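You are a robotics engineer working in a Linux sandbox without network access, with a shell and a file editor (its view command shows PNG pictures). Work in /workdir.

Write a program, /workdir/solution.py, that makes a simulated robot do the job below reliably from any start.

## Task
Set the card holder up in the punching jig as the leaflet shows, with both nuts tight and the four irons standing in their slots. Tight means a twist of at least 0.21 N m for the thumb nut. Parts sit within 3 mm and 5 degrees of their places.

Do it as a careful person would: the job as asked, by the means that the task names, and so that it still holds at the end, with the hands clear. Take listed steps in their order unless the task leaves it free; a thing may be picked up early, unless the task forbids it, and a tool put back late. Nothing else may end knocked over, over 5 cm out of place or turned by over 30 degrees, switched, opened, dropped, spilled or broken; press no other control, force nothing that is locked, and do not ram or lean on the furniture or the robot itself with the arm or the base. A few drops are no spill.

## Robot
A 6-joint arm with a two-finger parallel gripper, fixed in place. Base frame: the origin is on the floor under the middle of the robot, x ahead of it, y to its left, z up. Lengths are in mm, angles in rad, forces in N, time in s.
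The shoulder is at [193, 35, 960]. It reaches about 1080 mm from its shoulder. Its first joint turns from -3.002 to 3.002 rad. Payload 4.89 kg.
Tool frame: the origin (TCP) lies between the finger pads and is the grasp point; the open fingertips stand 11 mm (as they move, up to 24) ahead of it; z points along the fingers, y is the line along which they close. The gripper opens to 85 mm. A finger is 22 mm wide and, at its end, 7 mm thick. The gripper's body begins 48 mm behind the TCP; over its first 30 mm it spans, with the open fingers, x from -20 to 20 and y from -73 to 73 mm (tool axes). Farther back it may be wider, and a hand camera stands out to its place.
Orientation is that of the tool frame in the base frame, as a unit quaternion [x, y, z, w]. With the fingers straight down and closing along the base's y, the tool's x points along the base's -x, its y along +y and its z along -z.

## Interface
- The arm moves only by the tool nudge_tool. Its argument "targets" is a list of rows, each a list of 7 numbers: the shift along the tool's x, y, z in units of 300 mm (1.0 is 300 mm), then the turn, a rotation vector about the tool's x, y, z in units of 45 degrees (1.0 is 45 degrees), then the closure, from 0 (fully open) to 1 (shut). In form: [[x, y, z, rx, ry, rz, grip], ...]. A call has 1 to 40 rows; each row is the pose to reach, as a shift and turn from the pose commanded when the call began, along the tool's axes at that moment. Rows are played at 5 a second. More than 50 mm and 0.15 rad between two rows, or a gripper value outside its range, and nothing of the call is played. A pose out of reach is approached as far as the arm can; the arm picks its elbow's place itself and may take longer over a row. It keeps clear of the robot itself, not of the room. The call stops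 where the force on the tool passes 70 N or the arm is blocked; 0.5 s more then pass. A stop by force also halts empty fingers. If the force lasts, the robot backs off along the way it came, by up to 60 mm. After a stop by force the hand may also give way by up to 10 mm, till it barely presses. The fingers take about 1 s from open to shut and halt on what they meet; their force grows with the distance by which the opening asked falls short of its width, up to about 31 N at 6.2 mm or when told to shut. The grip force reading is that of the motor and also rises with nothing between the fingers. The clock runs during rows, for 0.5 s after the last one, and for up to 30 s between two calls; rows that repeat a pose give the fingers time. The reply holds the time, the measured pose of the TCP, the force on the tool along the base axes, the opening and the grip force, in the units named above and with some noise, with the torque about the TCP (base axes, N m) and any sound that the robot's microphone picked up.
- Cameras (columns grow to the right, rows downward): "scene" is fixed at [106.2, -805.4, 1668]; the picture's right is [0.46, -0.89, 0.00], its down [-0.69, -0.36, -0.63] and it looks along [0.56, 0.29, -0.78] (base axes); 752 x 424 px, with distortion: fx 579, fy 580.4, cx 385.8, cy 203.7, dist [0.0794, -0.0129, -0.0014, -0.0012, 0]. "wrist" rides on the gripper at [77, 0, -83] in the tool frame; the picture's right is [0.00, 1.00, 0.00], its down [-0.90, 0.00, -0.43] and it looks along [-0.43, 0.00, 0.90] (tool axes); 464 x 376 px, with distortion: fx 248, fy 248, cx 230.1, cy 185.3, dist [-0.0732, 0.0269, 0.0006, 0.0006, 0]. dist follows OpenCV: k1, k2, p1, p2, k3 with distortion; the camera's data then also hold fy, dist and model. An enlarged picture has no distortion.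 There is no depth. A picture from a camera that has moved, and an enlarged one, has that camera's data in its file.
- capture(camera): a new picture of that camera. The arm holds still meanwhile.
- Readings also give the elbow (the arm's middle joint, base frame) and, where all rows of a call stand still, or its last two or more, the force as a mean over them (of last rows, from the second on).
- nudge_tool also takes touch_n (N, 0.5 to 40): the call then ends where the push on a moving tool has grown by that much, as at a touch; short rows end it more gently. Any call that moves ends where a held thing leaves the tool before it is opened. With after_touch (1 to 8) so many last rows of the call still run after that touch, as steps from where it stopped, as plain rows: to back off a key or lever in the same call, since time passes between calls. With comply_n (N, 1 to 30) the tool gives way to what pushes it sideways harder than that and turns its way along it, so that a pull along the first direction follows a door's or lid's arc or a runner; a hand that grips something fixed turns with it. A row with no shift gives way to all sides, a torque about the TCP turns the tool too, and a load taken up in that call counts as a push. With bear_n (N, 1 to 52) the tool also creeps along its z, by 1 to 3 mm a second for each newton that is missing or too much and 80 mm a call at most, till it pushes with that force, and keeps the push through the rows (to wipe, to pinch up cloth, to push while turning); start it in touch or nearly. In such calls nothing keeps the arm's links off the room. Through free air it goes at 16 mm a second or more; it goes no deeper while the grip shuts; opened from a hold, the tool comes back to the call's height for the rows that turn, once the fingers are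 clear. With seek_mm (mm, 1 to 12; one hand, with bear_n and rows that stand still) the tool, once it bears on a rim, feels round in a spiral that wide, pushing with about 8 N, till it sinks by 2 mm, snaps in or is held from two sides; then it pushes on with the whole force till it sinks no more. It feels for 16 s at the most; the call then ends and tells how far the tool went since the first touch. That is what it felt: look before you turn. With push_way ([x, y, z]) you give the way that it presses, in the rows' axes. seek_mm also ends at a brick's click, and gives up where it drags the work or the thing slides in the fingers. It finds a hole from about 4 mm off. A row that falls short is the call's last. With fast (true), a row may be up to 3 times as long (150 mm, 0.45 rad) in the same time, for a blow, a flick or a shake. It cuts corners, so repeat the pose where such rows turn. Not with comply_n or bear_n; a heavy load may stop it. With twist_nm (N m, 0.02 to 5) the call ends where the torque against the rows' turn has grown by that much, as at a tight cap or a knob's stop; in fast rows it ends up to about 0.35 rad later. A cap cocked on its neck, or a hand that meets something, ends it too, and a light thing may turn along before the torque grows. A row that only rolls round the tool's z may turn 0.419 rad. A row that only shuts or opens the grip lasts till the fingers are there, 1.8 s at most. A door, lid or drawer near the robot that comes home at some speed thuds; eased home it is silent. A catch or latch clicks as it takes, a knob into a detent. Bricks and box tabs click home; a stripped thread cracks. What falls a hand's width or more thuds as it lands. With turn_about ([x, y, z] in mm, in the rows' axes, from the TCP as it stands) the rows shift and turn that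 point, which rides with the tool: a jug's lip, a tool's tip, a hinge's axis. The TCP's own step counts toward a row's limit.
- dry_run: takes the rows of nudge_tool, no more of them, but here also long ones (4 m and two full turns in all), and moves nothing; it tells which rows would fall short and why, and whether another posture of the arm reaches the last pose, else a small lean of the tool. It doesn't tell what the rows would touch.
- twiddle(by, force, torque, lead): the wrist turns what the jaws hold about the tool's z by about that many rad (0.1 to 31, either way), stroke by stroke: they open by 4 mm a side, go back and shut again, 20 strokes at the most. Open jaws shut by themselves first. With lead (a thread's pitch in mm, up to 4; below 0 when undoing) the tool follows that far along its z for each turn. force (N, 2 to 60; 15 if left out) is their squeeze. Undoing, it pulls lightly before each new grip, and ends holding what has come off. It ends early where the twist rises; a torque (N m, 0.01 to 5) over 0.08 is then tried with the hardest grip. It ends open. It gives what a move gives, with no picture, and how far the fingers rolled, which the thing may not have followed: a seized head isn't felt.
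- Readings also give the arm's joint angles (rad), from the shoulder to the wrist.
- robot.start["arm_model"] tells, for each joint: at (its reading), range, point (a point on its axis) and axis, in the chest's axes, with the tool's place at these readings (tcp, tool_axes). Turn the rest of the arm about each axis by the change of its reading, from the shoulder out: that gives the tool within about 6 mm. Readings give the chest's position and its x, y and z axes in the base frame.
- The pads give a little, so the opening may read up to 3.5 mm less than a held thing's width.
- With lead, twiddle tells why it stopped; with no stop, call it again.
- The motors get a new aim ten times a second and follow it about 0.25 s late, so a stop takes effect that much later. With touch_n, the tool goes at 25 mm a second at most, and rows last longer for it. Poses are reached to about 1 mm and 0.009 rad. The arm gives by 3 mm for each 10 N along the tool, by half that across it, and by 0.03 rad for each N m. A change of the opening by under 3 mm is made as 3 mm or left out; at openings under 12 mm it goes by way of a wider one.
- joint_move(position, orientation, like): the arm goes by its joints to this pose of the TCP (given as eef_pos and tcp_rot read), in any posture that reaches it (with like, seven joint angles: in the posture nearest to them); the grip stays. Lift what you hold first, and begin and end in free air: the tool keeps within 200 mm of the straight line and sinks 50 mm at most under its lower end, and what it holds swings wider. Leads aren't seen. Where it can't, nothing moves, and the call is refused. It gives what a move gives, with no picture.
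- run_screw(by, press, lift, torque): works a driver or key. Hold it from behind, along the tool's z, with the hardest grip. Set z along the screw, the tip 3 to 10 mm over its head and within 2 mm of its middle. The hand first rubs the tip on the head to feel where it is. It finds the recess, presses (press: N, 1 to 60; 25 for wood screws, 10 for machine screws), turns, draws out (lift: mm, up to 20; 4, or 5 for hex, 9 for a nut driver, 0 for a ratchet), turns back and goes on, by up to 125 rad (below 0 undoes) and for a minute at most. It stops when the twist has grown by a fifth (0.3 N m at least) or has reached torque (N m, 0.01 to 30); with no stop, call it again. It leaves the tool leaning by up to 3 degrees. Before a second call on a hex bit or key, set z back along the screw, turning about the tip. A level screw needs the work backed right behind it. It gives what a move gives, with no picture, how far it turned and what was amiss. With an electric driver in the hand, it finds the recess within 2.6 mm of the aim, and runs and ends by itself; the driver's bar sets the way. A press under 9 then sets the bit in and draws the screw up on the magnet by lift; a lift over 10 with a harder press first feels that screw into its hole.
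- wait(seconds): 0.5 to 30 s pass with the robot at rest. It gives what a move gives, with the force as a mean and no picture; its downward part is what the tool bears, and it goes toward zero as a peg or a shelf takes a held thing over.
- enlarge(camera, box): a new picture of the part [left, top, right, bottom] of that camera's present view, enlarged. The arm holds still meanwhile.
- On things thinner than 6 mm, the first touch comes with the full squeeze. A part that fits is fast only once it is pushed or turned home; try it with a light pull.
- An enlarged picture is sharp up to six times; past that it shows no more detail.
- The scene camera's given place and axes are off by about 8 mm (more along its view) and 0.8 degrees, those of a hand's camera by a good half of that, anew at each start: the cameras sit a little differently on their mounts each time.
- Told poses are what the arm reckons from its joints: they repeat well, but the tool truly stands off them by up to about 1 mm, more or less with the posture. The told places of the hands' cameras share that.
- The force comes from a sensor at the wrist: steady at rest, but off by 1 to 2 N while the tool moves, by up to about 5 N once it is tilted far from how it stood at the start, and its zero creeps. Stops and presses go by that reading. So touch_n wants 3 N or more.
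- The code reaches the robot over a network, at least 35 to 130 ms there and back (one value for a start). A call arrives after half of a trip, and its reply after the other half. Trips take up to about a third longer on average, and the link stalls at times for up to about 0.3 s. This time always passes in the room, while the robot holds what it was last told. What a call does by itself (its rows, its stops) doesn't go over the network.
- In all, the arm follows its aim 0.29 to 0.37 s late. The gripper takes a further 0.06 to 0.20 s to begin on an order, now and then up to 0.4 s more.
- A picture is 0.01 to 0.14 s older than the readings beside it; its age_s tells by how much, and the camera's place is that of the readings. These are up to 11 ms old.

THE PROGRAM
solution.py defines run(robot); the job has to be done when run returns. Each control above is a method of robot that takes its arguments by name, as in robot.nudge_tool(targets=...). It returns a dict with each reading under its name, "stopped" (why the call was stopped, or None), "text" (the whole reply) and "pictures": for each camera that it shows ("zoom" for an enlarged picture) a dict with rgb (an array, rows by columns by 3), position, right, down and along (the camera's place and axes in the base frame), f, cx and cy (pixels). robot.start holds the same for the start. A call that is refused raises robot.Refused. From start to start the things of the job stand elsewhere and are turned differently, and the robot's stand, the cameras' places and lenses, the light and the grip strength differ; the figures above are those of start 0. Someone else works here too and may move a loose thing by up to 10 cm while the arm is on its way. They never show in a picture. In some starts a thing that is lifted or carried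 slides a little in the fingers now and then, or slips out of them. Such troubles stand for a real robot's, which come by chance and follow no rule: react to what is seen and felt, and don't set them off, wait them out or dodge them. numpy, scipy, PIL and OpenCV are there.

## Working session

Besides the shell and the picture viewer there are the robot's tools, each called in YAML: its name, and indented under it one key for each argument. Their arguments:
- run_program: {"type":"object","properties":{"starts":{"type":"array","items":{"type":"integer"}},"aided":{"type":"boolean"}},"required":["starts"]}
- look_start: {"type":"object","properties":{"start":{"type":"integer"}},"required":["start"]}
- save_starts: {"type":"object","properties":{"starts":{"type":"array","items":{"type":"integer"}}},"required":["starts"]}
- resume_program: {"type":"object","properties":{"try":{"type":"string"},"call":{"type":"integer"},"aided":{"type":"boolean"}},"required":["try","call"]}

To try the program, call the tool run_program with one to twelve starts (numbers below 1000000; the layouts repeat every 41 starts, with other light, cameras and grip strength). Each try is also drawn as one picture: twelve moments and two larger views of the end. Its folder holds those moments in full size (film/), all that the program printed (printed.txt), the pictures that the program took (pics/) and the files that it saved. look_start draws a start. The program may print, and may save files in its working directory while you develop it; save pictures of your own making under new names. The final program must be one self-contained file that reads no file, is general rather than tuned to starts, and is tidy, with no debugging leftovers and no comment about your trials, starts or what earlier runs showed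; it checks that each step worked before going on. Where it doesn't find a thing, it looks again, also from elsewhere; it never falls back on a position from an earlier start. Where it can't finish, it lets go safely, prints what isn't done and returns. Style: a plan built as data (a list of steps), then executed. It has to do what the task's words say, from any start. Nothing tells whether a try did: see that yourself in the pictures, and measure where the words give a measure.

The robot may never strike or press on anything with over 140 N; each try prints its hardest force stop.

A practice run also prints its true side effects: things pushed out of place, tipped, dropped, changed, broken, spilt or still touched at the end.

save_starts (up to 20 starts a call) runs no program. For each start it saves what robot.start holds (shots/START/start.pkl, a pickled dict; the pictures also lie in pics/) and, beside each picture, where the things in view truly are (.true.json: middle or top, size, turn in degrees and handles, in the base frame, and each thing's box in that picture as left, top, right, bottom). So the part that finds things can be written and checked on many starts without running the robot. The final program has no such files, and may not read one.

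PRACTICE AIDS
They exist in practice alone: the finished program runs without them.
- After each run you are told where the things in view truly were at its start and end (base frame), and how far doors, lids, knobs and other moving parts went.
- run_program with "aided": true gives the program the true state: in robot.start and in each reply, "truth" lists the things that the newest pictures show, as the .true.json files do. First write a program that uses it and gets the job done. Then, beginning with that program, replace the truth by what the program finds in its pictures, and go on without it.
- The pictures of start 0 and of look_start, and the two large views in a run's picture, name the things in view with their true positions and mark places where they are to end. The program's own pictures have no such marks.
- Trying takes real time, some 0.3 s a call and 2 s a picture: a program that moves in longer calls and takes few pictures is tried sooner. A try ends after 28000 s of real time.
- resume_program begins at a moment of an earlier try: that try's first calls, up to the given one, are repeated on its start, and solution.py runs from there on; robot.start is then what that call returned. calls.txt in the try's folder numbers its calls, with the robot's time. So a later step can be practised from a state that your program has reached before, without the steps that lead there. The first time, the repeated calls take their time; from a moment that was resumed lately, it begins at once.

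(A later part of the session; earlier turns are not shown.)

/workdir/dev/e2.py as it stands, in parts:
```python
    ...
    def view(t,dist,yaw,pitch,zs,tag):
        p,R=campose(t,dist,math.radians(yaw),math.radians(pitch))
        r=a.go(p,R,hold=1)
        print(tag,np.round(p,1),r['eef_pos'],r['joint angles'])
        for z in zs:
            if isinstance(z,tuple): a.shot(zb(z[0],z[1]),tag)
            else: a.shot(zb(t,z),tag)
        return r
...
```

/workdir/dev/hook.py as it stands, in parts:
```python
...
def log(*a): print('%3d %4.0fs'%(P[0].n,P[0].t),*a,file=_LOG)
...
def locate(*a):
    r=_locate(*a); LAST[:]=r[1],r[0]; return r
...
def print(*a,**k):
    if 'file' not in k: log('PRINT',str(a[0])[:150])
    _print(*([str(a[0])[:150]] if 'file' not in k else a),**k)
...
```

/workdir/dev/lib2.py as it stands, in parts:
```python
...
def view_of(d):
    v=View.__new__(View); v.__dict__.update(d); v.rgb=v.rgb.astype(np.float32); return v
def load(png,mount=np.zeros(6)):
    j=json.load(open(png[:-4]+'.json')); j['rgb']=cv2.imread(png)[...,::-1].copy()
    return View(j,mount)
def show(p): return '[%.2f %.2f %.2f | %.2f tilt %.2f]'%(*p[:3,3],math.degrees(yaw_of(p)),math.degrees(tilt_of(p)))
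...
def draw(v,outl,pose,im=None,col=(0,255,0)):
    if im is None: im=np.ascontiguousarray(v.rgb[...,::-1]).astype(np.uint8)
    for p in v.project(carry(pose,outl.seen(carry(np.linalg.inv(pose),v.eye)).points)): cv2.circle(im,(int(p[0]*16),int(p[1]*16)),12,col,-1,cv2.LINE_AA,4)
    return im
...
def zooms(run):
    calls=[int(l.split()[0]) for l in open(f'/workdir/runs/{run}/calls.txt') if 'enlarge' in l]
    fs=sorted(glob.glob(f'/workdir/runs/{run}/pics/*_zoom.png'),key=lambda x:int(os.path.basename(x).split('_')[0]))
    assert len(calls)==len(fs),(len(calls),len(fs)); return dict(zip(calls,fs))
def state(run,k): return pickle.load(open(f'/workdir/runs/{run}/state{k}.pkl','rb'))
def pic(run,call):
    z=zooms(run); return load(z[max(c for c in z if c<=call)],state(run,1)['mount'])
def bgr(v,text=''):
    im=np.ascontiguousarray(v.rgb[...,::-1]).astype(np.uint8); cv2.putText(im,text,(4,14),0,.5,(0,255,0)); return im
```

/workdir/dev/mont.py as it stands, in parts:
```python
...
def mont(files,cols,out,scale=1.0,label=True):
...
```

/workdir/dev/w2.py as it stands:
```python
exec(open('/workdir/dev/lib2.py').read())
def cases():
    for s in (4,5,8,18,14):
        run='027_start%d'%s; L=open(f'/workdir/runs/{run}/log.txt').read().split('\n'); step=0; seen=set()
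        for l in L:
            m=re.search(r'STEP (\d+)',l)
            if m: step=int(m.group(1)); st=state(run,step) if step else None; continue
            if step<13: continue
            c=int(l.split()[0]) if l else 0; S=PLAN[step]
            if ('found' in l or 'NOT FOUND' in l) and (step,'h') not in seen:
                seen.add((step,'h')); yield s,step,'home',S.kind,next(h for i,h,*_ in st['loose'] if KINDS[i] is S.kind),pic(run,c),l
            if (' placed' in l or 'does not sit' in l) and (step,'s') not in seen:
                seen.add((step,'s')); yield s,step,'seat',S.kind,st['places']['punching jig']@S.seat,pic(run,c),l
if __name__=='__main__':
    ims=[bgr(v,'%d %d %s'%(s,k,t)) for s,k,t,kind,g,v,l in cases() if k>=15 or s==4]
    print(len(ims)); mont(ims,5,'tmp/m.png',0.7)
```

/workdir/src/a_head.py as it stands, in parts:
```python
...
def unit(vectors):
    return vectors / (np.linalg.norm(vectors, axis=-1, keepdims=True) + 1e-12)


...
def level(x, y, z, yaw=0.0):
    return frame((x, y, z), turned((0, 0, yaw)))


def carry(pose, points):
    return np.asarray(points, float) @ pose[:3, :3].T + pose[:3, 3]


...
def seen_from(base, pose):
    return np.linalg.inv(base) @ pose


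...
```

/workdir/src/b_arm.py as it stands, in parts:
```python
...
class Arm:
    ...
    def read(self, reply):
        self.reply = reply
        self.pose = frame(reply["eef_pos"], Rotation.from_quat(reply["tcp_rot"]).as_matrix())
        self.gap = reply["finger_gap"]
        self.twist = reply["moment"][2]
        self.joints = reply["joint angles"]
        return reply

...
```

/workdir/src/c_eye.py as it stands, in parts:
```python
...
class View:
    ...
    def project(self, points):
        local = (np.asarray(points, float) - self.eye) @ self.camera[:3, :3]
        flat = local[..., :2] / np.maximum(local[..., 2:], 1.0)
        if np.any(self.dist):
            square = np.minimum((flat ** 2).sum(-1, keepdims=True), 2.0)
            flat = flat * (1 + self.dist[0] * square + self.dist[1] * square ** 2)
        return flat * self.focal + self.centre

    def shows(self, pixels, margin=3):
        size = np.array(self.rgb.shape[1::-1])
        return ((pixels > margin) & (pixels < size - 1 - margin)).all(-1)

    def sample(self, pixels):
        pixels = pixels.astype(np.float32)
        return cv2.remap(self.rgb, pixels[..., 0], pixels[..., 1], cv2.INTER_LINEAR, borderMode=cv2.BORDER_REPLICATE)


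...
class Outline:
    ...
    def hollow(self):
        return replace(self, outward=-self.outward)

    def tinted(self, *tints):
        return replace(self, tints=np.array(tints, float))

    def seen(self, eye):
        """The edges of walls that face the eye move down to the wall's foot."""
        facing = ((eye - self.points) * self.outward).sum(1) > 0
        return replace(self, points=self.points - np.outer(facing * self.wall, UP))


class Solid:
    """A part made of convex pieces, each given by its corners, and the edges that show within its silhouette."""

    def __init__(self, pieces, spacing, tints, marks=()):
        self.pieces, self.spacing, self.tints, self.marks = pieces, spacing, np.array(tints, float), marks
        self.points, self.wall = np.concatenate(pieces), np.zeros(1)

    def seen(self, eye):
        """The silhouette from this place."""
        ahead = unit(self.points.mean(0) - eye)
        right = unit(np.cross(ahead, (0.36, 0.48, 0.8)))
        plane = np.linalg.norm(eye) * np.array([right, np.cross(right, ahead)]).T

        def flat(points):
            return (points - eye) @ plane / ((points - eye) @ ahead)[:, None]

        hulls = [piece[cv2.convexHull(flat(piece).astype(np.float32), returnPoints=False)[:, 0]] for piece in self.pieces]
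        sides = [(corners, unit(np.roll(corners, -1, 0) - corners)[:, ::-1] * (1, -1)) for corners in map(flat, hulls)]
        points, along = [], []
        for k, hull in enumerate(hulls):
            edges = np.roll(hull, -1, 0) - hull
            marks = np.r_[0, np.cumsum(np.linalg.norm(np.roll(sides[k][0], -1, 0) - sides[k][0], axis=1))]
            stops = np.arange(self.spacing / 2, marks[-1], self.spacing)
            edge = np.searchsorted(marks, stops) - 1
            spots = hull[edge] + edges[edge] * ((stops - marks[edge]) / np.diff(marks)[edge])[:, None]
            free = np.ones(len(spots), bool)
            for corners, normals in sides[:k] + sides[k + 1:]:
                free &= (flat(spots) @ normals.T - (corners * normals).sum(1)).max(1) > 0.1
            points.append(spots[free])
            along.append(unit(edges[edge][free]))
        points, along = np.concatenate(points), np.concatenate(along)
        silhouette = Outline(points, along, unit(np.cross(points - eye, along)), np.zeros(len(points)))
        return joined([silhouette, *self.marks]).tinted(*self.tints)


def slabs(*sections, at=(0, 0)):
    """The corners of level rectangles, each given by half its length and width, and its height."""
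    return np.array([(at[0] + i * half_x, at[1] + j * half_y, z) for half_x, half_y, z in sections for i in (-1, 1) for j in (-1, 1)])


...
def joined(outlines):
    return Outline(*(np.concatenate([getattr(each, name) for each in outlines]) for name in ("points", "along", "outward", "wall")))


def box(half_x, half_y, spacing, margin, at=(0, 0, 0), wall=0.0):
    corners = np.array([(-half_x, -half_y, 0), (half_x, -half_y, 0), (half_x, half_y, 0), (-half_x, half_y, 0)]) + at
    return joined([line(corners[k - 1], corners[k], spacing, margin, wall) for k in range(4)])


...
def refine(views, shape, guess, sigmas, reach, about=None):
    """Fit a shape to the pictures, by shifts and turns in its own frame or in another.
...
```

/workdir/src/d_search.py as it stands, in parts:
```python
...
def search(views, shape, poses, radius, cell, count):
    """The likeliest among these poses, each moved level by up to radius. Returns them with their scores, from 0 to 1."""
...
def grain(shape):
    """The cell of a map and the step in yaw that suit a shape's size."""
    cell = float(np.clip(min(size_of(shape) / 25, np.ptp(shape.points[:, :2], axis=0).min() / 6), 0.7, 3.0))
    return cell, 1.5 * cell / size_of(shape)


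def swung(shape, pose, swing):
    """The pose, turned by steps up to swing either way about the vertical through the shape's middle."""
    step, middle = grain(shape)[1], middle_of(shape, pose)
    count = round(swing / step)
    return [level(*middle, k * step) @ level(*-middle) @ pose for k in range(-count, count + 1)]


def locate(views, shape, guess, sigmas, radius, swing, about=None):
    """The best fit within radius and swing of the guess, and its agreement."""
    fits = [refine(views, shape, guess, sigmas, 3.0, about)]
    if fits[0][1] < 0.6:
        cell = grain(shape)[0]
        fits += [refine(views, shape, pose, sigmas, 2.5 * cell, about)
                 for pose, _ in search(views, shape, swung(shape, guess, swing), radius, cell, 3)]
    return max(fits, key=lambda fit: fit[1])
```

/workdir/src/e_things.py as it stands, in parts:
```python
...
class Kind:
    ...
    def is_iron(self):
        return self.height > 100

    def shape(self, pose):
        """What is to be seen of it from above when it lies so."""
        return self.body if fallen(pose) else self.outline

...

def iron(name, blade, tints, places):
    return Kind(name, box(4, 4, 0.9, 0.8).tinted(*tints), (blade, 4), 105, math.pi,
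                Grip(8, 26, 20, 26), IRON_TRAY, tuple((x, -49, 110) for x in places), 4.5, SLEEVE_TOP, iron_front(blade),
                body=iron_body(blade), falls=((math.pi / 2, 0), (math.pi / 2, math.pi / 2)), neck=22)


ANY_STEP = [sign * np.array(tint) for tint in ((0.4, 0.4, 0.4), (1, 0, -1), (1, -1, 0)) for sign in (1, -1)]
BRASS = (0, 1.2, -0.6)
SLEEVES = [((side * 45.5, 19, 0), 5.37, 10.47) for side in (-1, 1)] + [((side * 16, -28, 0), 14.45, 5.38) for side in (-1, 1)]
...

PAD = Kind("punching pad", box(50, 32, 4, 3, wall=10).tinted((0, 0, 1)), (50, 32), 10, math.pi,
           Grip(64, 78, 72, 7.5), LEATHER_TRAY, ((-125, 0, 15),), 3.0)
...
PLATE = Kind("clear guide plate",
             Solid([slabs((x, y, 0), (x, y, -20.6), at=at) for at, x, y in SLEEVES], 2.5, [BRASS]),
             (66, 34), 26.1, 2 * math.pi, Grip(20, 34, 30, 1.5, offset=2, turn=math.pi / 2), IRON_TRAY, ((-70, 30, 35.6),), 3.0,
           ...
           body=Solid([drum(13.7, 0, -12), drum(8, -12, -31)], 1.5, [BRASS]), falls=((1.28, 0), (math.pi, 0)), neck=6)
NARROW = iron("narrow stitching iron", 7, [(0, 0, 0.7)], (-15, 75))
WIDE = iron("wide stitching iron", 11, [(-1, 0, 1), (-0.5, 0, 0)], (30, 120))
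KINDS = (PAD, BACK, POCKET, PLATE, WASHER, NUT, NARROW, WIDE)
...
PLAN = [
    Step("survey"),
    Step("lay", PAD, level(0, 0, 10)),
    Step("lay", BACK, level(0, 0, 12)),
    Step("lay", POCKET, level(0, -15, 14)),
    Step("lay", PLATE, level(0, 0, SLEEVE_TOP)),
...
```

View /workdir/tmp/m.png

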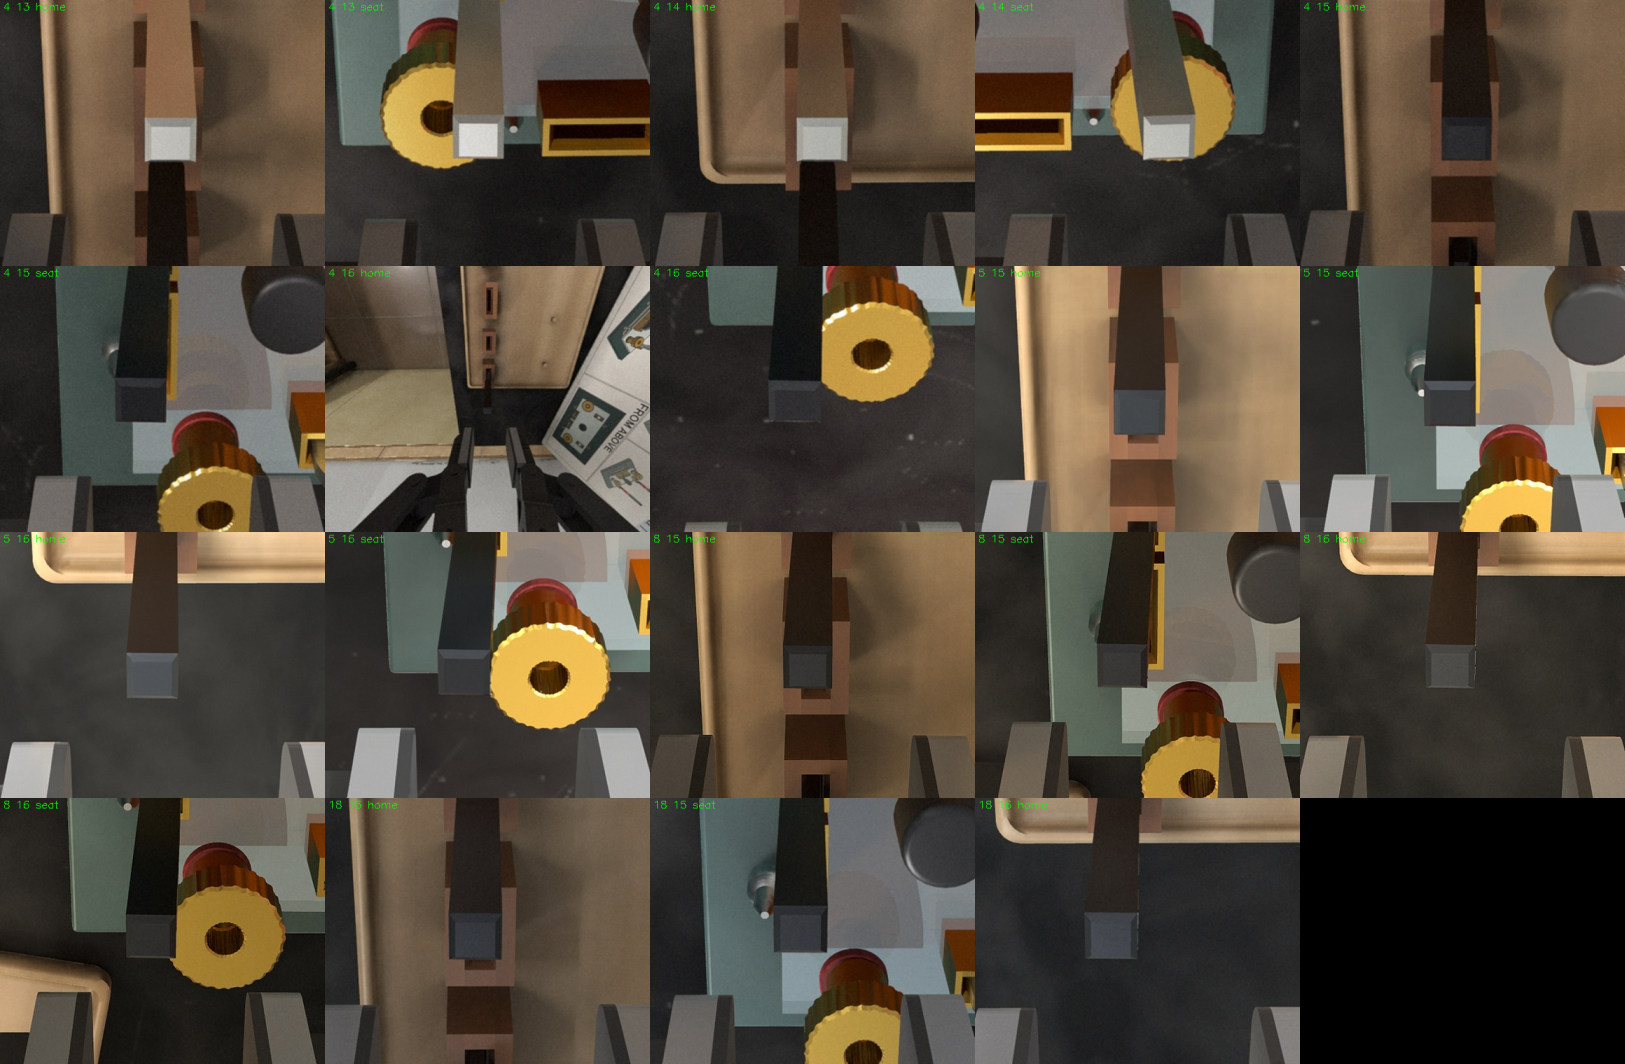

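```bash
cd /workdir && python3 - <<'E'
import re
def sub(f,a,b,n=1):
    s=open(f).read(); assert s.count(a)>=1,(f,a); assert n==0 or s.count(a)==n,(f,a,s.count(a)); open(f,'w').write(s.replace(a,b))
open('dev/ed.py','w').write('''def sub(f,a,b,n=1):
    import glob
    f=glob.glob('/workdir/src/'+f+'_*.py')[0] if len(f)==1 else f
    s=open(f).read(); assert s.count(a)>=1,(f,a); assert n==0 or s.count(a)==n,(f,a,s.count(a)); open(f,'w').write(s.replace(a,b))
''')
exec(open('dev/ed.py').read())
sub('c','''    """A part made of convex pieces, each given by its corners, and the edges that show within its silhouette."""

    def __init__(self, pieces, spacing, tints, marks=()):
        self.pieces, self.spacing, self.tints, self.marks = pieces, spacing, np.array(tints, float), marks''','''    """A part made of convex pieces, each given by its corners. Marks are edges that show within
    its silhouette; below the cut it goes on, or is hidden."""

    def __init__(self, pieces, spacing, tints, marks=(), cut=-math.inf):
        self.pieces, self.spacing, self.tints, self.marks, self.cut = pieces, spacing, np.array(tints, float), marks, cut''')
sub('c','free = np.ones(len(spots), bool)','free = spots[:, 2] > self.cut')
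sub('e','''    return Kind(name, box(4, 4, 0.9, 0.8).tinted(*tints), (blade, 4)''','''    handle = Solid([slabs((4, 4, -0.8), (4, 4, -50))], 1.2, ANY_STEP, [box(4, 4, 1.2, 0.8, (0, 0, -0.8))], cut=-49)
    return Kind(name, handle, (blade, 4)''')
sub('e','def iron(name, blade, tints, places):','def iron(name, blade, places):')
sub('e','7, [(0, 0, 0.7)], (-15, 75))','7, (-15, 75))')
sub('e','11, [(-1, 0, 1), (-0.5, 0, 0)], (30, 120))','11, (30, 120))')
sub('e','''BRASS = (0, 1.2, -0.6)''','''BRASS, GREEN, YELLOW = (0, 1.2, -0.6), (0, 0.7, 0), (0, 1, -1)''')
sub('e','''for at, x, y in SLEEVES], 2.5, [BRASS]),''','''for at, x, y in SLEEVES], 2.5, [GREEN, YELLOW],
                   [box(x - 1.72, y - 1.72, 2, 0.7, at).hollow() for at, x, y in SLEEVES]),''')
E
cat > dev/w3.py <<'E'
__name__='x'; exec(open('/workdir/dev/w2.py').read())
ims=[]
for s,k,t,kind,g,v,l in cases():
    t0=time.time()
    p,sh=locate([v],kind.outline,g,(3,3,.4,.03,.03,.04),14,.2)
    # decoy: guess 25 mm to the side, away from the iron
    d=[locate([v],kind.outline,g@level(0,y,0),(3,3,.4,.03,.03,.04),5,.2)[1] for y in (-17,17)]
    print(s,k,t,'%.2f'%sh,show(seen_from(g,p)),'decoy %.2f %.2f'%tuple(d),'%.1fs'%(time.time()-t0),l[10:60])
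    if k==16: ims.append(draw(v,kind.outline,p))
mont(ims,4,'tmp/m.png',0.8)
E
python3 dev/w3.py
```

```text
4 13 home 0.99 [0.94 0.75 0.37 | 0.12 tilt 1.89] decoy 0.52 0.28 0.2s  found [533.1 -645.9 860.0 y-91.4 t0.0] 1.00 T[ 0.
4 13 seat 0.95 [0.95 2.36 0.38 | -0.12 tilt 1.69] decoy 0.49 0.47 0.2s  placed [0.1 2.4 0.2 y-0.5 t0.0] 1.00 T[-0.7 -0.4 
4 14 home 0.99 [0.92 0.55 0.30 | -0.90 tilt 1.13] decoy 0.52 0.35 0.2s  found [530.8 -735.8 860.0 y-91.3 t0.0] 1.00 T[ 1.
4 14 seat 0.68 [7.04 -3.22 0.06 | 5.63 tilt 2.35] decoy 0.42 0.50 0.3s  placed [-0.2 -4.2 0.3 y0.3 t0.0] 1.00 T[ 2.1 -0.5
4 15 home 0.99 [1.01 0.01 0.26 | 0.00 tilt 1.31] decoy 0.56 0.55 0.2s  found [531.3 -690.9 860.0 y-91.5 t0.0] 1.00 T[ 0.
4 15 seat 0.81 [0.01 -3.09 0.07 | -0.13 tilt 2.30] decoy 0.53 0.37 0.2s  placed [-0.3 -3.8 -0.0 y-0.6 t0.0] 0.81 T[-1.1 -2
4 16 home 0.92 [1.64 -1.69 -0.08 | -1.58 tilt 1.61] decoy 0.36 0.47 0.2s  NOT FOUND [529.2 -780.2 859.9 y-91.3 t0.0] 0.81 T
4 16 seat 0.90 [0.22 -3.14 0.21 | -0.03 tilt 2.09] decoy 0.53 0.36 0.2s PRINT stand the right wide stitching iron: the wid
5 13 home 0.92 [1.43 0.47 0.15 | 0.08 tilt 2.36] decoy 0.12 0.11 0.2s  found [478.7 -458.9 859.8 y-86.4 t0.0] 1.00 T[ 1.
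5 13 seat 0.58 [-0.83 -6.30 0.06 | -2.20 tilt 3.71] decoy 0.35 0.41 0.3s  placed [0.6 -6.2 -0.2 y0.3 t0.0] 1.00 T[ 2.6 -0.3
5 14 home 1.00 [1.76 0.27 0.21 | 0.03 tilt 1.73] decoy 0.16 0.36 0.2s  found [483.9 -549.1 859.9 y-86.5 t0.0] 1.00 T[1.1
5 14 seat 1.00 [-0.21 -2.32 0.20 | -0.07 tilt 0.98] decoy 0.37 0.43 0.2s  placed [0.2 -2.1 0.3 y0.2 t0.0] 0.94 T[ 1.4 -0.6 
5 15 home 1.00 [1.71 -0.69 0.30 | 0.07 tilt 1.25] decoy 0.11 0.10 0.2s  found [480.3 -504.1 859.9 y-86.8 t0.0] 1.00 T[1.7
5 15 seat 0.98 [-0.27 -2.31 0.04 | -0.15 tilt 1.21] decoy 0.08 0.47 0.2s  placed [-0.2 -2.5 -0.1 y-0.2 t0.0] 1.00 T[ 0.3 -1
5 16 home 0.96 [0.81 -2.45 0.31 | -0.06 tilt 1.54] decoy 0.05 0.04 0.2s  found [483.8 -593.2 859.7 y-86.5 t0.0] 0.56 T[ 2.
5 16 seat 0.94 [0.13 -4.19 0.11 | 0.18 tilt 2.46] decoy 0.52 0.41 0.2s PRINT stand the right wide stitching iron: the wid
8 13 home 0.99 [-0.17 0.47 0.45 | -0.26 tilt 1.11] decoy 0.22 0.30 0.2s  found [464.1 539.8 860.1 y-0.5 t0.0] 1.00 T[ 0.9 
8 13 seat 0.98 [0.12 -3.04 -0.04 | -0.59 tilt 2.32] decoy 0.32 0.31 0.2s  placed [-0.2 -3.0 -0.1 y-0.0 t0.0] 1.00 T[2.4 0.9
8 14 home 0.91 [-0.12 -0.10 0.17 | 0.11 tilt 1.88] decoy 0.50 0.47 0.2s  found [554.1 539.1 859.9 y-0.3 t0.0] 1.00 T[0.9 0
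8 14 seat 0.91 [0.23 3.10 0.04 | 0.14 tilt 2.80] decoy 0.30 0.37 0.2s  placed [-0.2 2.9 -0.1 y0.0 t0.0] 1.00 T[-0.3  0.9
8 15 home 0.91 [-0.03 -1.05 0.46 | 0.10 tilt 1.22] decoy 0.41 0.20 0.2s  found [509.2 538.2 860.1 y-0.2 t0.0] 1.00 T[ 0.8 
8 15 seat 1.00 [0.14 -3.14 0.01 | -0.82 tilt 2.26] decoy 0.21 0.37 0.2s  placed [-0.6 -2.8 0.2 y-0.8 t0.0] 1.00 T[ 0.4 -0.
8 16 home 0.96 [-0.14 -2.49 0.21 | 0.36 tilt 1.89] decoy 0.33 0.26 0.2s  found [599.0 536.5 859.9 y-0.1 t0.0] 0.87 T[1.  1
8 16 seat 0.95 [-0.09 -2.03 0.12 | -0.06 tilt 1.52] decoy 0.64 0.46 0.2s  placed [-0.2 -2.1 -0.1 y-0.6 t0.0] 0.94 T[ 1.1 -0
18 13 home 0.99 [0.95 0.34 0.44 | -0.22 tilt 1.24] decoy 0.21 0.21 0.2s  found [566.6 -516.4 860.0 y-90.2 t0.0] 1.00 T[ 1.
18 13 seat 0.99 [0.01 -3.75 -0.05 | -1.24 tilt 2.42] decoy 0.34 0.37 0.3s  placed [0.2 -3.9 -0.0 y-0.0 t0.0] 1.00 T[ 0.7 -1.
18 14 home 0.99 [0.85 -0.16 0.33 | 0.25 tilt 1.51] decoy 0.46 0.26 0.2s  found [566.3 -606.3 860.0 y-90.0 t0.0] 1.00 T[ 1.
18 14 seat 0.99 [0.40 1.29 0.13 | -0.04 tilt 2.05] decoy 0.33 0.38 0.2s  placed [-0.1 1.3 0.0 y0.3 t0.0] 1.00 T[0.7 0.9 0.
18 15 home 0.99 [0.95 -2.14 0.33 | -0.01 tilt 1.31] decoy 0.32 0.31 0.2s  found [564.2 -561.4 860.0 y-90.1 t0.0] 1.00 T[1.8
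18 15 seat 0.96 [-0.10 -1.94 0.09 | 0.18 tilt 1.18] decoy 0.32 0.43 0.2s  placed [-0.3 -1.8 -0.0 y-0.1 t0.0] 1.00 T[-0.4  0
18 16 home 1.00 [0.91 -4.46 0.26 | 0.27 tilt 1.86] decoy 0.43 0.29 0.3s  NOT FOUND [555.0 -639.9 859.9 y-91.0 t0.0] 0.49 T
```

View /workdir/tmp/m.png

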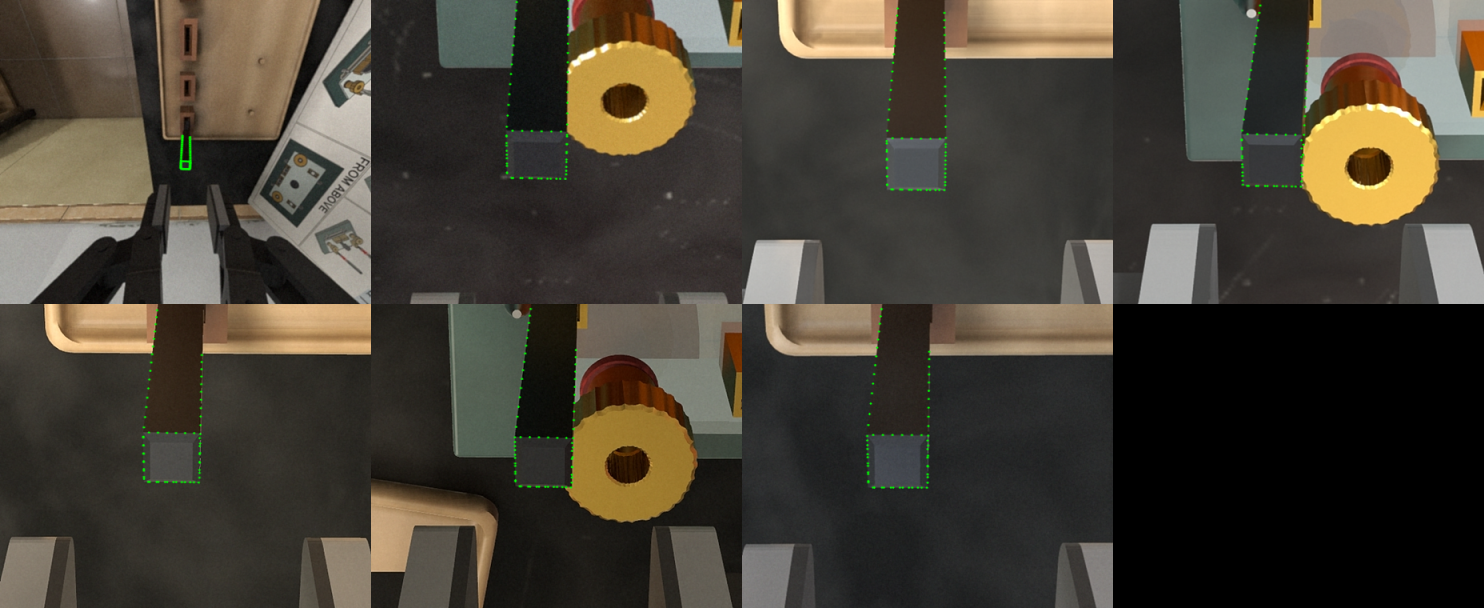

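```bash
cd /workdir && cat > dev/w4.py <<'E'
exec(open('/workdir/dev/lib2.py').read())
def cases():
    for s in (4,5,8,18,14):
        run='027_start%d'%s; L=open(f'/workdir/runs/{run}/log.txt').read().split('\n'); step=0; seen=set()
        for l in L:
            m=re.search(r'STEP (\d+)',l)
            if m: step=int(m.group(1)); st=state(run,step) if step else None; continue
            if step<1 or PLAN[step].action in('screw down','tighten'): continue
            c=int(l.split()[0]) if l else 0; S=PLAN[step]
            if ('found' in l or 'NOT FOUND' in l) and (step,'h') not in seen:
                seen.add((step,'h')); yield s,step,'home',S.kind,next(h for i,h,*_ in st['loose'] if KINDS[i] is S.kind),pic(run,c),l
            if (' placed' in l or 'does not sit' in l) and (step,'s') not in seen:
                seen.add((step,'s')); yield s,step,'seat',S.kind,st['places']['punching jig']@S.seat,pic(run,c),l
CFG=dict(c=0,ks=(-2,-1,0,1,2))
def trace(view, outline, pose, reach):
    outline = outline.seen(carry(np.linalg.inv(pose), view.eye))
    points = outline.points
    pixels = view.project(carry(pose, points))
    along = unit(view.project(carry(pose, points + 0.1 * outline.along)) - pixels)
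    normals = along[:, ::-1] * (1, -1)
    normals *= np.sign(((view.project(carry(pose, points + 0.1 * outline.outward)) - pixels) * normals).sum(1))[:, None]
    scale = view.focal[0] / np.linalg.norm(pose[:3, 3] - view.eye)
    span = math.ceil(max(2.0, reach * scale))
    offsets = np.arange(-span - 3, span + 3.01, 0.5)
    across = pixels[:, None] + normals[:, None] * offsets[None, :, None]
    strips = np.array([view.sample(across + k * along[:, None]) for k in CFG['ks']])
    colours=strips.mean(0)
    slopes = 2 * gaussian_filter1d(strips, 2.0, axis=2, order=1, mode="nearest")
    slope=slopes.mean(0)
    fall = (-(slope / (colours + 12.0)) @ outline.tints.T).max(2)
    steep = np.linalg.norm(slope, axis=2)
    rows = np.arange(len(points))
    peak = (fall * np.exp(-0.5 * (offsets / span) ** 2))[:, 6:-6].argmax(1) + 6
    near = peak[:, None] + np.arange(-3, 4)
    best = near[rows, steep[rows[:, None], near].argmax(1)]
    before, top, after = (steep[rows, best + k] for k in (-1, 0, 1))
    found_at = offsets[best] + 0.5 * np.clip(0.5 * (before - after) / np.minimum(before - 2 * top + after, -1e-6), -1, 1)
    scatter=np.linalg.norm(slopes[:,rows,best]-slope[rows,best],axis=2).mean(0)
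    found = view.shows(pixels) & (fall[rows, peak] > 0.018) & (top > np.maximum(1.5,CFG['c']*scatter))
    return points, pixels + normals * found_at[:, None], normals, found, scale
def locate(views, shape, guess, sigmas, radius, swing, about=None):
    fits = [refine(views, shape, guess, sigmas, 3.0, about)]
    if fits[0][1] < 0.8:
        cell = grain(shape)[0]
        fits += [refine(views, shape, pose, sigmas, 2.5 * cell, about)
                 for pose, _ in search(views, shape, swung(shape, guess, swing), radius, cell, 3)]
    return max(fits, key=lambda fit: fit[1])
if __name__=='__main__':
  C=list(cases())
  for cfg in (dict(c=0,ks=(-2,-1,0,1,2)),dict(c=2,ks=(-3,-1.5,0,1.5,3)),dict(c=2,ks=(-4,-2,0,2,4)),dict(c=3,ks=(-4,-2,0,2,4))):
    CFG.update(cfg); R={}
    for s,k,t,kind,g,v,l in C:
        sw=.03*kind.is_iron(); sig=(3,3,.4,sw,sw,.04 if kind.period else 0)
        p,sh=locate([v],kind.outline,g,sig,14,.2 if kind.period else 0)
        d=max(locate([v],kind.outline,g@level(0,y,0),sig,6,.2)[1] for y in (-19,19))
        R.setdefault(kind.name[:6]+t[0],[]).append((sh,d))
    print(cfg); print(' '.join('%s %.2f/%.2f(%.2f)'%(n,np.min(x,0)[0],np.median(x,0)[0],np.max(x,0)[1]) for n,x in R.items()))
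E
time python3 dev/w4.py
```

```text
{'c': 0, 'ks': (-2, -1, 0, 1, 2)}
punchih 0.44/0.87(1.00) punchis 0.90/0.90(0.50) tan bah 0.93/1.00(0.29) tan bas 0.90/0.93(0.17) brown h 0.94/0.98(0.21) brown s 0.50/0.88(0.32) clear h 0.88/0.91(0.37) clear s 0.78/0.89(0.41) fibre h 1.00/1.00(0.07) fibre s 0.68/0.73(0.21) thumb h 0.77/0.84(0.20) thumb s 0.81/0.91(0.29) narrowh 0.91/0.99(0.56) narrows 0.58/0.96(0.55) wide sh 0.91/0.98(0.44) wide ss 0.81/0.95(0.64)
{'c': 2, 'ks': (-3, -1.5, 0, 1.5, 3)}
punchih 0.44/0.87(1.00) punchis 0.87/0.90(0.48) tan bah 0.93/1.00(1.00) tan bas 0.84/0.90(0.15) brown h 0.93/1.00(0.17) brown s 0.56/0.82(0.29) clear h 0.84/0.85(0.30) clear s 0.73/0.86(0.32) fibre h 0.94/1.00(0.01) fibre s 0.68/0.72(0.20) thumb h 0.70/0.80(0.15) thumb s 0.79/0.85(0.16) narrowh 0.89/0.93(0.47) narrows 0.58/0.91(0.38) wide sh 0.68/0.87(0.30) wide ss 0.81/0.90(0.63)
{'c': 2, 'ks': (-4, -2, 0, 2, 4)}
punchih 0.44/0.87(1.00) punchis 0.87/0.90(0.48) tan bah 0.93/1.00(1.00) tan bas 0.83/0.90(0.15) brown h 0.82/0.98(0.17) brown s 0.45/0.70(0.29) clear h 0.80/0.83(0.29) clear s 0.72/0.82(0.30) fibre h 0.94/1.00(0.01) fibre s 0.68/0.72(0.24) thumb h 0.63/0.80(0.12) thumb s 0.74/0.82(0.21) narrowh 0.82/0.92(0.46) narrows 0.58/0.91(0.38) wide sh 0.53/0.85(0.30) wide ss 0.80/0.87(0.63)
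{'c': 3, 'ks': (-4, -2, 0, 2, 4)}
punchih 0.44/0.84(1.00) punchis 0.87/0.90(0.48) tan bah 0.93/1.00(1.00) tan bas 0.83/0.83(0.09) brown h 0.82/0.95(0.15) brown s 0.40/0.70(0.31) clear h 0.69/0.72(0.26) clear s 0.61/0.72(0.28) fibre h 0.88/1.00(0.01) fibre s 0.68/0.68(0.20) thumb h 0.53/0.73(0.06) thumb s 0.59/0.66(0.12) narrowh 0.82/0.87(0.44) narrows 0.57/0.86(0.36) wide sh 0.32/0.76(0.24) wide ss 0.74/0.87(0.61)
real	1m35.339s
user	1m33.743s
sys	0m0.321s
```

```bash
cd /workdir && cat > dev/w5.py <<'E'
__name__='x'; exec(open('/workdir/dev/w4.py').read())
ims=[]
for s,k,t,kind,g,v,l in cases():
    sw=.04*kind.is_iron(); sig=(3,3,.4,sw,sw,.04 if kind.period else 0)
    p,sh=locate([v],kind.outline,g,sig,14,.2 if kind.period else 0)
    if sh<.72: print(s,k,t,'%.2f'%sh,show(seen_from(g,p)),l[10:80]); ims.append(draw(v,kind.outline,p,bgr(v,'%d %d %s'%(s,k,t))))
mont(ims,4,'tmp/m.png',0.9)
E
python3 dev/w5.py
```

```text
4 14 seat 0.63 [7.06 -3.22 0.06 | 5.58 tilt 2.39]  placed [-0.2 -4.2 0.3 y0.3 t0.0] 1.00 T[ 2.1 -0.5  0.1] y-0 t2
5 3 seat 0.50 [0.26 -0.24 -0.91 | -0.26 tilt 0.00]  placed [0.3 -0.2 -1.0 y-0.3 t0.0] 0.50 T[-0.7  0.6  0.2] y-0 t5
5 13 seat 0.60 [-0.76 -6.29 0.10 | -2.32 tilt 3.96]  placed [0.6 -6.2 -0.2 y0.3 t0.0] 1.00 T[ 2.6 -0.3  0.2] y0 t4
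18 1 home 0.44 [1.28 0.83 0.29 | 2.00 tilt 0.00]  found [610.5 193.9 765.2 y-81.5 t0.0] 0.44 T[ 0.5  3.1 -0.2] y-0 t0
14 6 seat 0.68 [-0.70 -0.52 -0.33 | 0.00 tilt 0.00]  placed [-0.1 0.1 -0.9 y-0.0 t0.0] 0.73 T[ 1.9  0.2 -1.2] y-31 t0
```

View /workdir/tmp/m.png

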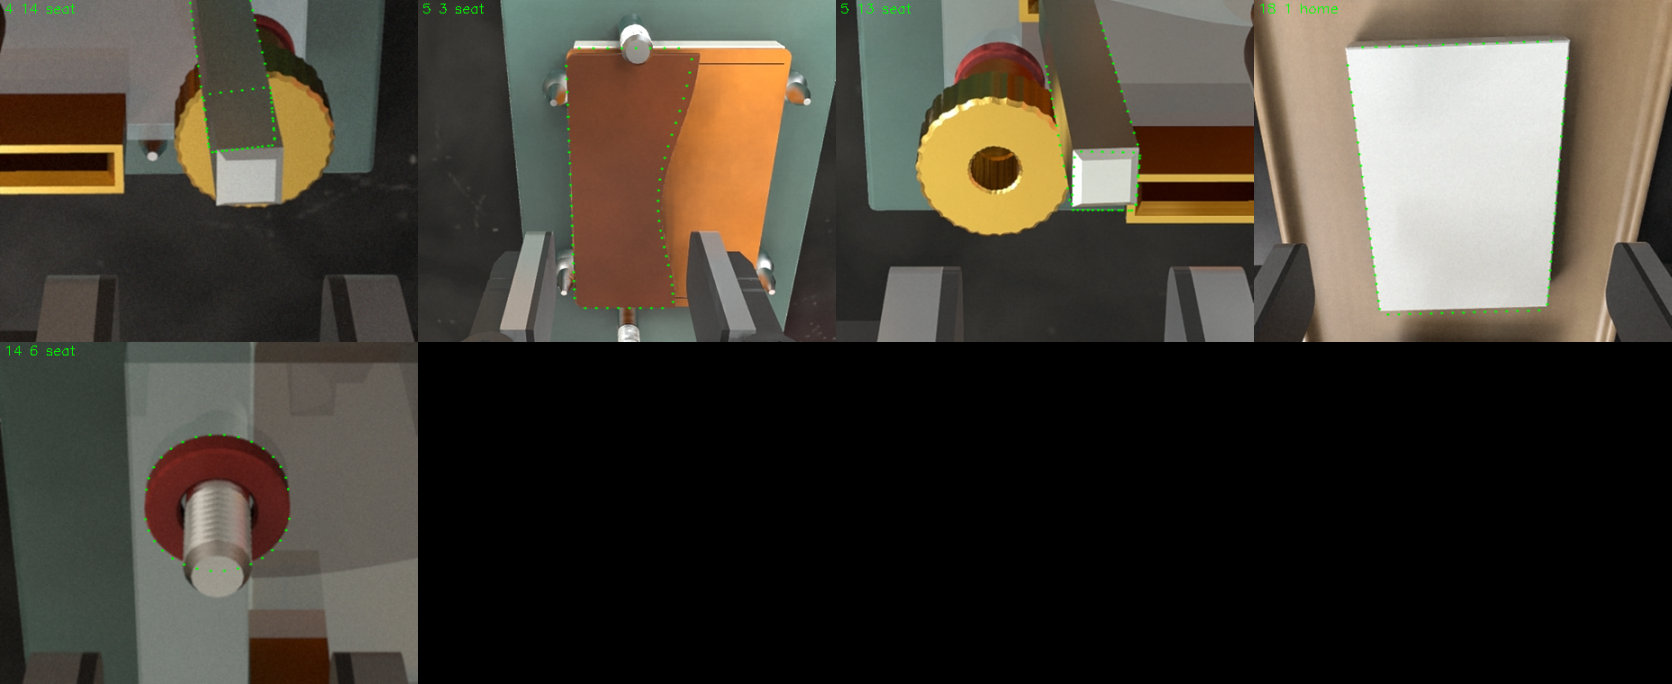

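```bash
cd /workdir && sed -n '/STEP 3 /,/STEP 6 /p' runs/027_start5/log.txt | cut -c1-170; grep -h "STEP 3 " -A8 runs/027_start*/log.txt runs/02[45]_start*/log.txt | grep 'insert\|placed' | cut -c1-120
```

```text
100  160s STEP 3 lay the brown pocket panel (real 118s)
104  165s  found [532.6 -23.3 764.5 y-92.1 t0.0] 1.00 T[0.4 0.3 0.5] y0 t0
117  185s  held  steady[1.0 0.3 -0.2 y0.1 t0.2]0.88 slid[0.0 0.3 0.1 y-0.1 t0.4]0.53 gap 31.2 T[-0.9  0.1  0.6] y0 t0
123  197s  insert short 3.0 [-0.  0.] [0.0, 1.2, 0.8]
127  200s  placed [0.3 -0.2 -1.0 y-0.3 t0.0] 0.50 T[-0.7  0.6  0.2] y-0 t5
127  200s STEP 4 lay the clear guide plate (real 152s)
132  206s  found [555.8 -399.1 785.2 y-86.4 t0.0] 0.92 T[ 0.2 -0.9 -2.1] y0 t0
142  221s  held  steady[0.3 0.6 0.1 y-0.1 t0.6]0.77 slid[0.3 0.5 0.3 y-0.1 t0.4]0.80 gap 19.6 T[-0.4 -1.  -2.3] y-0 t0
146  229s  insert short 7.6 [ 0.1 -0.2] [0.0, 0.4, -1.3]
151  233s  held  steady[-0.3 -0.3 -0.2 y-0.0 t0.4]0.78 slid[-0.3 -0.2 -0.4 y-0.0 t0.4]0.76 gap 19.6 T[ 0.1 -1.1 -2.2] y-0 t0
155  242s  insert short -0.5 [ 0.  -0.1] [-1.1, 0.7, 3.3]
159  246s  placed [0.5 -0.5 0.1 y-0.1 t0.0] 0.63 T[ 0.3 -1.8 -1.8] y-0 t0
159  246s STEP 5 lay the left fibre washer (real 192s)
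164  255s  found [478.3 -359.7 766.3 y-86.6 t0.0] 1.00 T[-0.3  0.7  0.7] y1 t0
173  268s  held SLID steady[1.5 0.3 0.1 y0.0 t0.1]0.79 slid[0.1 0.2 1.9 y-0.0 t0.6]0.72 gap 17.6 T[-0.1  0.9  1. ] y-6 t0
181  283s  insert short 3.0 [ 0.1 -0.6] [0.3, 0.3, 0.7]
185  286s  placed [-0.4 -0.3 -0.6 y0.0 t0.0] 0.72 T[ 0.4 -0.1 -0.3] y-8 t0
185  286s STEP 6 lay the right fibre washer (real 231s)
108  167s  insert short 2.1 [-0.  -0.2] [0.0, 0.1, 1.1]
112  170s  placed [-0.1 -0.0 -0.1 y-0.3 t0.0] 0.56 T[-0.6  1.   0.1] y-0 t0
 92  159s  insert short 2.0 [ 0.4 -0.5] [-0.1, -0.3, 0.9]
 96  163s  placed [-0.1 -0.2 -0.0 y-0.0 t0.0] 0.85 T[ 0.8  0.  -0.7] y0 t0
104  166s  insert short 2.4 [ 0.7 -0.4] [-0.2, -0.1, 0.2]
108  170s  placed [-0.3 0.9 0.3 y-0.2 t0.0] 0.88 T[1.9 0.  0.1] y-0 t0
 92  151s  insert short 2.4 [0.4 0.1] [0.1, 0.2, 0.4]
 96  154s  placed [0.1 0.3 -0.2 y0.3 t0.0] 0.94 T[-0.8 -0.7  0.1] y0 t0
116  186s  insert short -0.1 [0.2 0.3] [0.0, 0.0, 0.5]
123  197s  insert short 3.0 [-0.  0.] [0.0, 1.2, 0.8]
127  200s  placed [0.3 -0.2 -1.0 y-0.3 t0.0] 0.50 T[-0.7  0.6  0.2] y-0 t5
146  229s  insert short 7.6 [ 0.1 -0.2] [0.0, 0.4, -1.3]
103  169s  insert short 2.1 [-0.1  0.4] [1.0, -0.4, 1.3]
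107  172s  placed [0.3 0.6 0.3 y0.0 t0.0] 0.88 T[0.5 1.3 0.1] y-1 t0
131  210s  insert short 0.6 [0.3 0.3] [0.4, -0.6, 0.9]
146  226s  insert short 0.1 [ 0.2 -0.1] [-0.4 -0.1  0.5]
150  229s  placed [0.4 0.3 0.0 y-0.1 t0.0] 0.82 T[ 0.7 -0.7 -2.1] y-0 t0
138  218s  insert short 0.1 [ 0.5 -0.3] [ 0.3  0.9 -0.2]
142  221s  placed [0.6 -0.3 0.2 y-0.1 t0.0] 0.82 T[ 1.3 -0.8 -1.8] y-0 t0
149  236s  insert short 0.8 [0.2 0. ] [ 0.7 -1.3  0.4]
153  239s  placed [0.3 0.1 0.2 y0.0 t0.0] 0.81 T[ 0.5  1.2 -2. ] y-0 t0
```

```bash
cd /workdir && python3 - <<'E'
exec(open('dev/ed.py').read())
sub('e','PAD = Kind("punching pad", box(50, 32, 4, 3, wall=10).tinted((0, 0, 1))','PAD = Kind("punching pad", joined([box(50, 32, 5, 3, wall=wall) for wall in (0, 10)]).tinted((0, 0, 1))')
sub('e','POCKET, level(0, -15, 14)','POCKET, level(0, -14.4, 14)')
E
cat > dev/w6.py <<'E'
__name__='x'; exec(open('/workdir/dev/w4.py').read())
C=list(cases())
for s,k,t,kind,g,v,l in C:
    if kind is PAD: p,sh=locate([v],kind.outline,g,(3,3,.4,0,0,.04),14,.2); print('pad %.2f'%sh,show(seen_from(g,p)),l[10:75])
for Lh in (25,35,50):
  for mode in (0,1):
    O=Solid([slabs((4, 4, -0.8), (4, 4, -Lh))], 1.2, ANY_STEP, [box(4, 4, 1.2, 0.8, (0, 0, -0.8))], cut=1-Lh); R=[]
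    def loc(g,r):
        sig=(3,3,.4,.04,.04,.04); F=[locate([v],O,g,sig,r,.2)]
        if mode: F.append(refine([v],O,g,sig,7))
        return max(f[1] for f in F)
    for s,k,t,kind,g,v,l in C:
        if kind.is_iron(): R.append((loc(g,12),max(locate([v],O,g@level(0,y,0),(3,3,.4,.04,.04,.04),6,.2)[1] for y in (-19,19))))
    R=np.array(R); print(Lh,mode,np.sort(R[:,0])[:6].round(2),np.sort(R[:,1])[-5:].round(2))
E
python3 dev/w6.py
```

```text
pad 0.84 [0.19 0.43 0.15 | 2.32 tilt 0.00]  found [628.6 49.5 764.8 y-85.1 t0.0] 0.87 T[0.4 0.5 0.2] y0 t0
pad 0.94 [0.03 0.48 0.33 | -0.17 tilt 0.00]  placed [0.1 0.3 0.1 y-0.2 t0.0] 0.90 T[-0.3 -0.5  0.1] y-1 t0
pad 0.92 [-0.35 1.71 -0.14 | 1.92 tilt 0.00]  found [555.1 226.8 764.5 y-93.1 t0.0] 1.00 T[-0.1 -0.8  0.5] y0 
pad 0.91 [0.17 -0.08 0.04 | -0.31 tilt 0.00]  placed [0.3 0.1 -0.2 y-0.3 t0.0] 0.90 T[ 0.2 -0.   0.2] y0 t0
pad 0.75 [-0.34 -0.01 0.38 | 1.96 tilt 0.00]  found [-231.3 653.5 765.3 y-8.8 t0.0] 1.00 T[ 0.3  1.5 -0.3] y-0
pad 0.75 [0.11 0.30 0.27 | 0.07 tilt 0.00]  placed [0.8 0.4 0.3 y0.1 t0.0] 0.90 T[1.  0.5 0.1] y1 t0
pad 0.96 [-0.57 0.77 0.28 | 2.01 tilt 0.00]  found [610.5 193.9 765.2 y-81.5 t0.0] 0.44 T[ 0.5  3.1 -0.2] y-0
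pad 0.90 [-0.25 -0.38 0.24 | -0.57 tilt 0.00]  placed [0.1 0.0 0.2 y-0.6 t0.0] 0.93 T[0.9 0.  0.1] y-1 t0
pad 0.75 [0.97 0.95 0.15 | 2.05 tilt 0.00]  found [692.4 153.3 765.6 y-81.1 t0.0] 0.87 T[ 1.6  0.7 -0.6] y0 
pad 0.92 [0.13 -0.17 0.28 | -0.06 tilt 0.00]  placed [-0.0 -0.4 0.2 y-0.1 t0.0] 0.90 T[ 1.   0.1 -0.7] y0 t0
25 0 [0.55 0.87 0.88 0.88 0.89 0.9 ] [0.58 0.61 0.64 0.65 0.67]
25 1 [0.55 0.87 0.88 0.88 0.89 0.9 ] [0.58 0.61 0.64 0.65 0.67]
35 0 [0.63 0.87 0.88 0.88 0.9  0.91] [0.58 0.58 0.59 0.6  0.61]
35 1 [0.63 0.87 0.88 0.88 0.9  0.91] [0.58 0.58 0.59 0.6  0.61]
50 0 [0.6  0.63 0.81 0.87 0.9  0.9 ] [0.52 0.53 0.55 0.61 0.66]
50 1 [0.6  0.63 0.85 0.87 0.9  0.9 ] [0.52 0.53 0.55 0.61 0.66]
```

```bash
cd /workdir && python3 - <<'E'
exec(open('dev/ed.py').read())
sub('e','(4, 4, -50))], 1.2, ANY_STEP, [box(4, 4, 1.2, 0.8, (0, 0, -0.8))], cut=-49)','(4, 4, -36))], 1.2, ANY_STEP, [box(4, 4, 1.2, 0.8, (0, 0, -0.8))], cut=-35)')
sub('d','if fits[0][1] < 0.6:','if fits[0][1] < 0.75:')
E
cat > dev/w7.py <<'E'
exec(open('/workdir/dev/lib2.py').read())
def true_set():
    for s in (7,9,10,6):
        for d in pickle.load(open(f'/workdir/runs/026_start{s}/drops.pkl','rb')):
            if d['close'] and d['truth'].get('tilt',0)>20:
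                yield 'T%d'%s,next(k for k in KINDS if k.name==d['kind']),[view_of(x) for x in d['close']],np.array(d['truth']['centre'],float),d
def false_set():
    for s in (18,4):
        run='027_start%d'%s; Z=zooms(run); m=state(run,1)['mount']; seen=[]
        for l in open(f'/workdir/runs/{run}/log.txt'):
            g=re.search(r'study \[(\S+) (\S+) (\S+) y(\S+) t90.0\] -> .*\] (\S+) T',l)
            if not g: continue
            c=int(l.split()[0]); V=[load(Z[k],m) for k in sorted(k for k in Z if k<=c)[-2:]]
            P=[]
            for v in V:
                ray=v.camera[:3,:3]@np.r_[(np.array(v.rgb.shape[1::-1])/2-v.centre)/v.focal,1]; P.append(v.eye+ray*(765-v.eye[2])/ray[2])
            P=np.mean(P,0)
            if any(np.linalg.norm(P-q)<15 for q in seen): continue
            seen.append(P); yield 'F%d'%s,WIDE,V,P,float(g.group(5))
if __name__=='__main__':
    T=list(true_set()); F=list(false_set()); print(len(T),len(F))
    mont([bgr(V[0],n+' %s'%d['truth']['tilt']) for n,k,V,c,d in T],5,'tmp/m.png',0.7)
    mont([bgr(V[0],n+' %.2f'%d) for n,k,V,c,d in sorted(F,key=lambda f:-f[4])[:15]],5,'tmp/m2.png',0.7)
E
python3 dev/w7.py
```

```text
14 49
```

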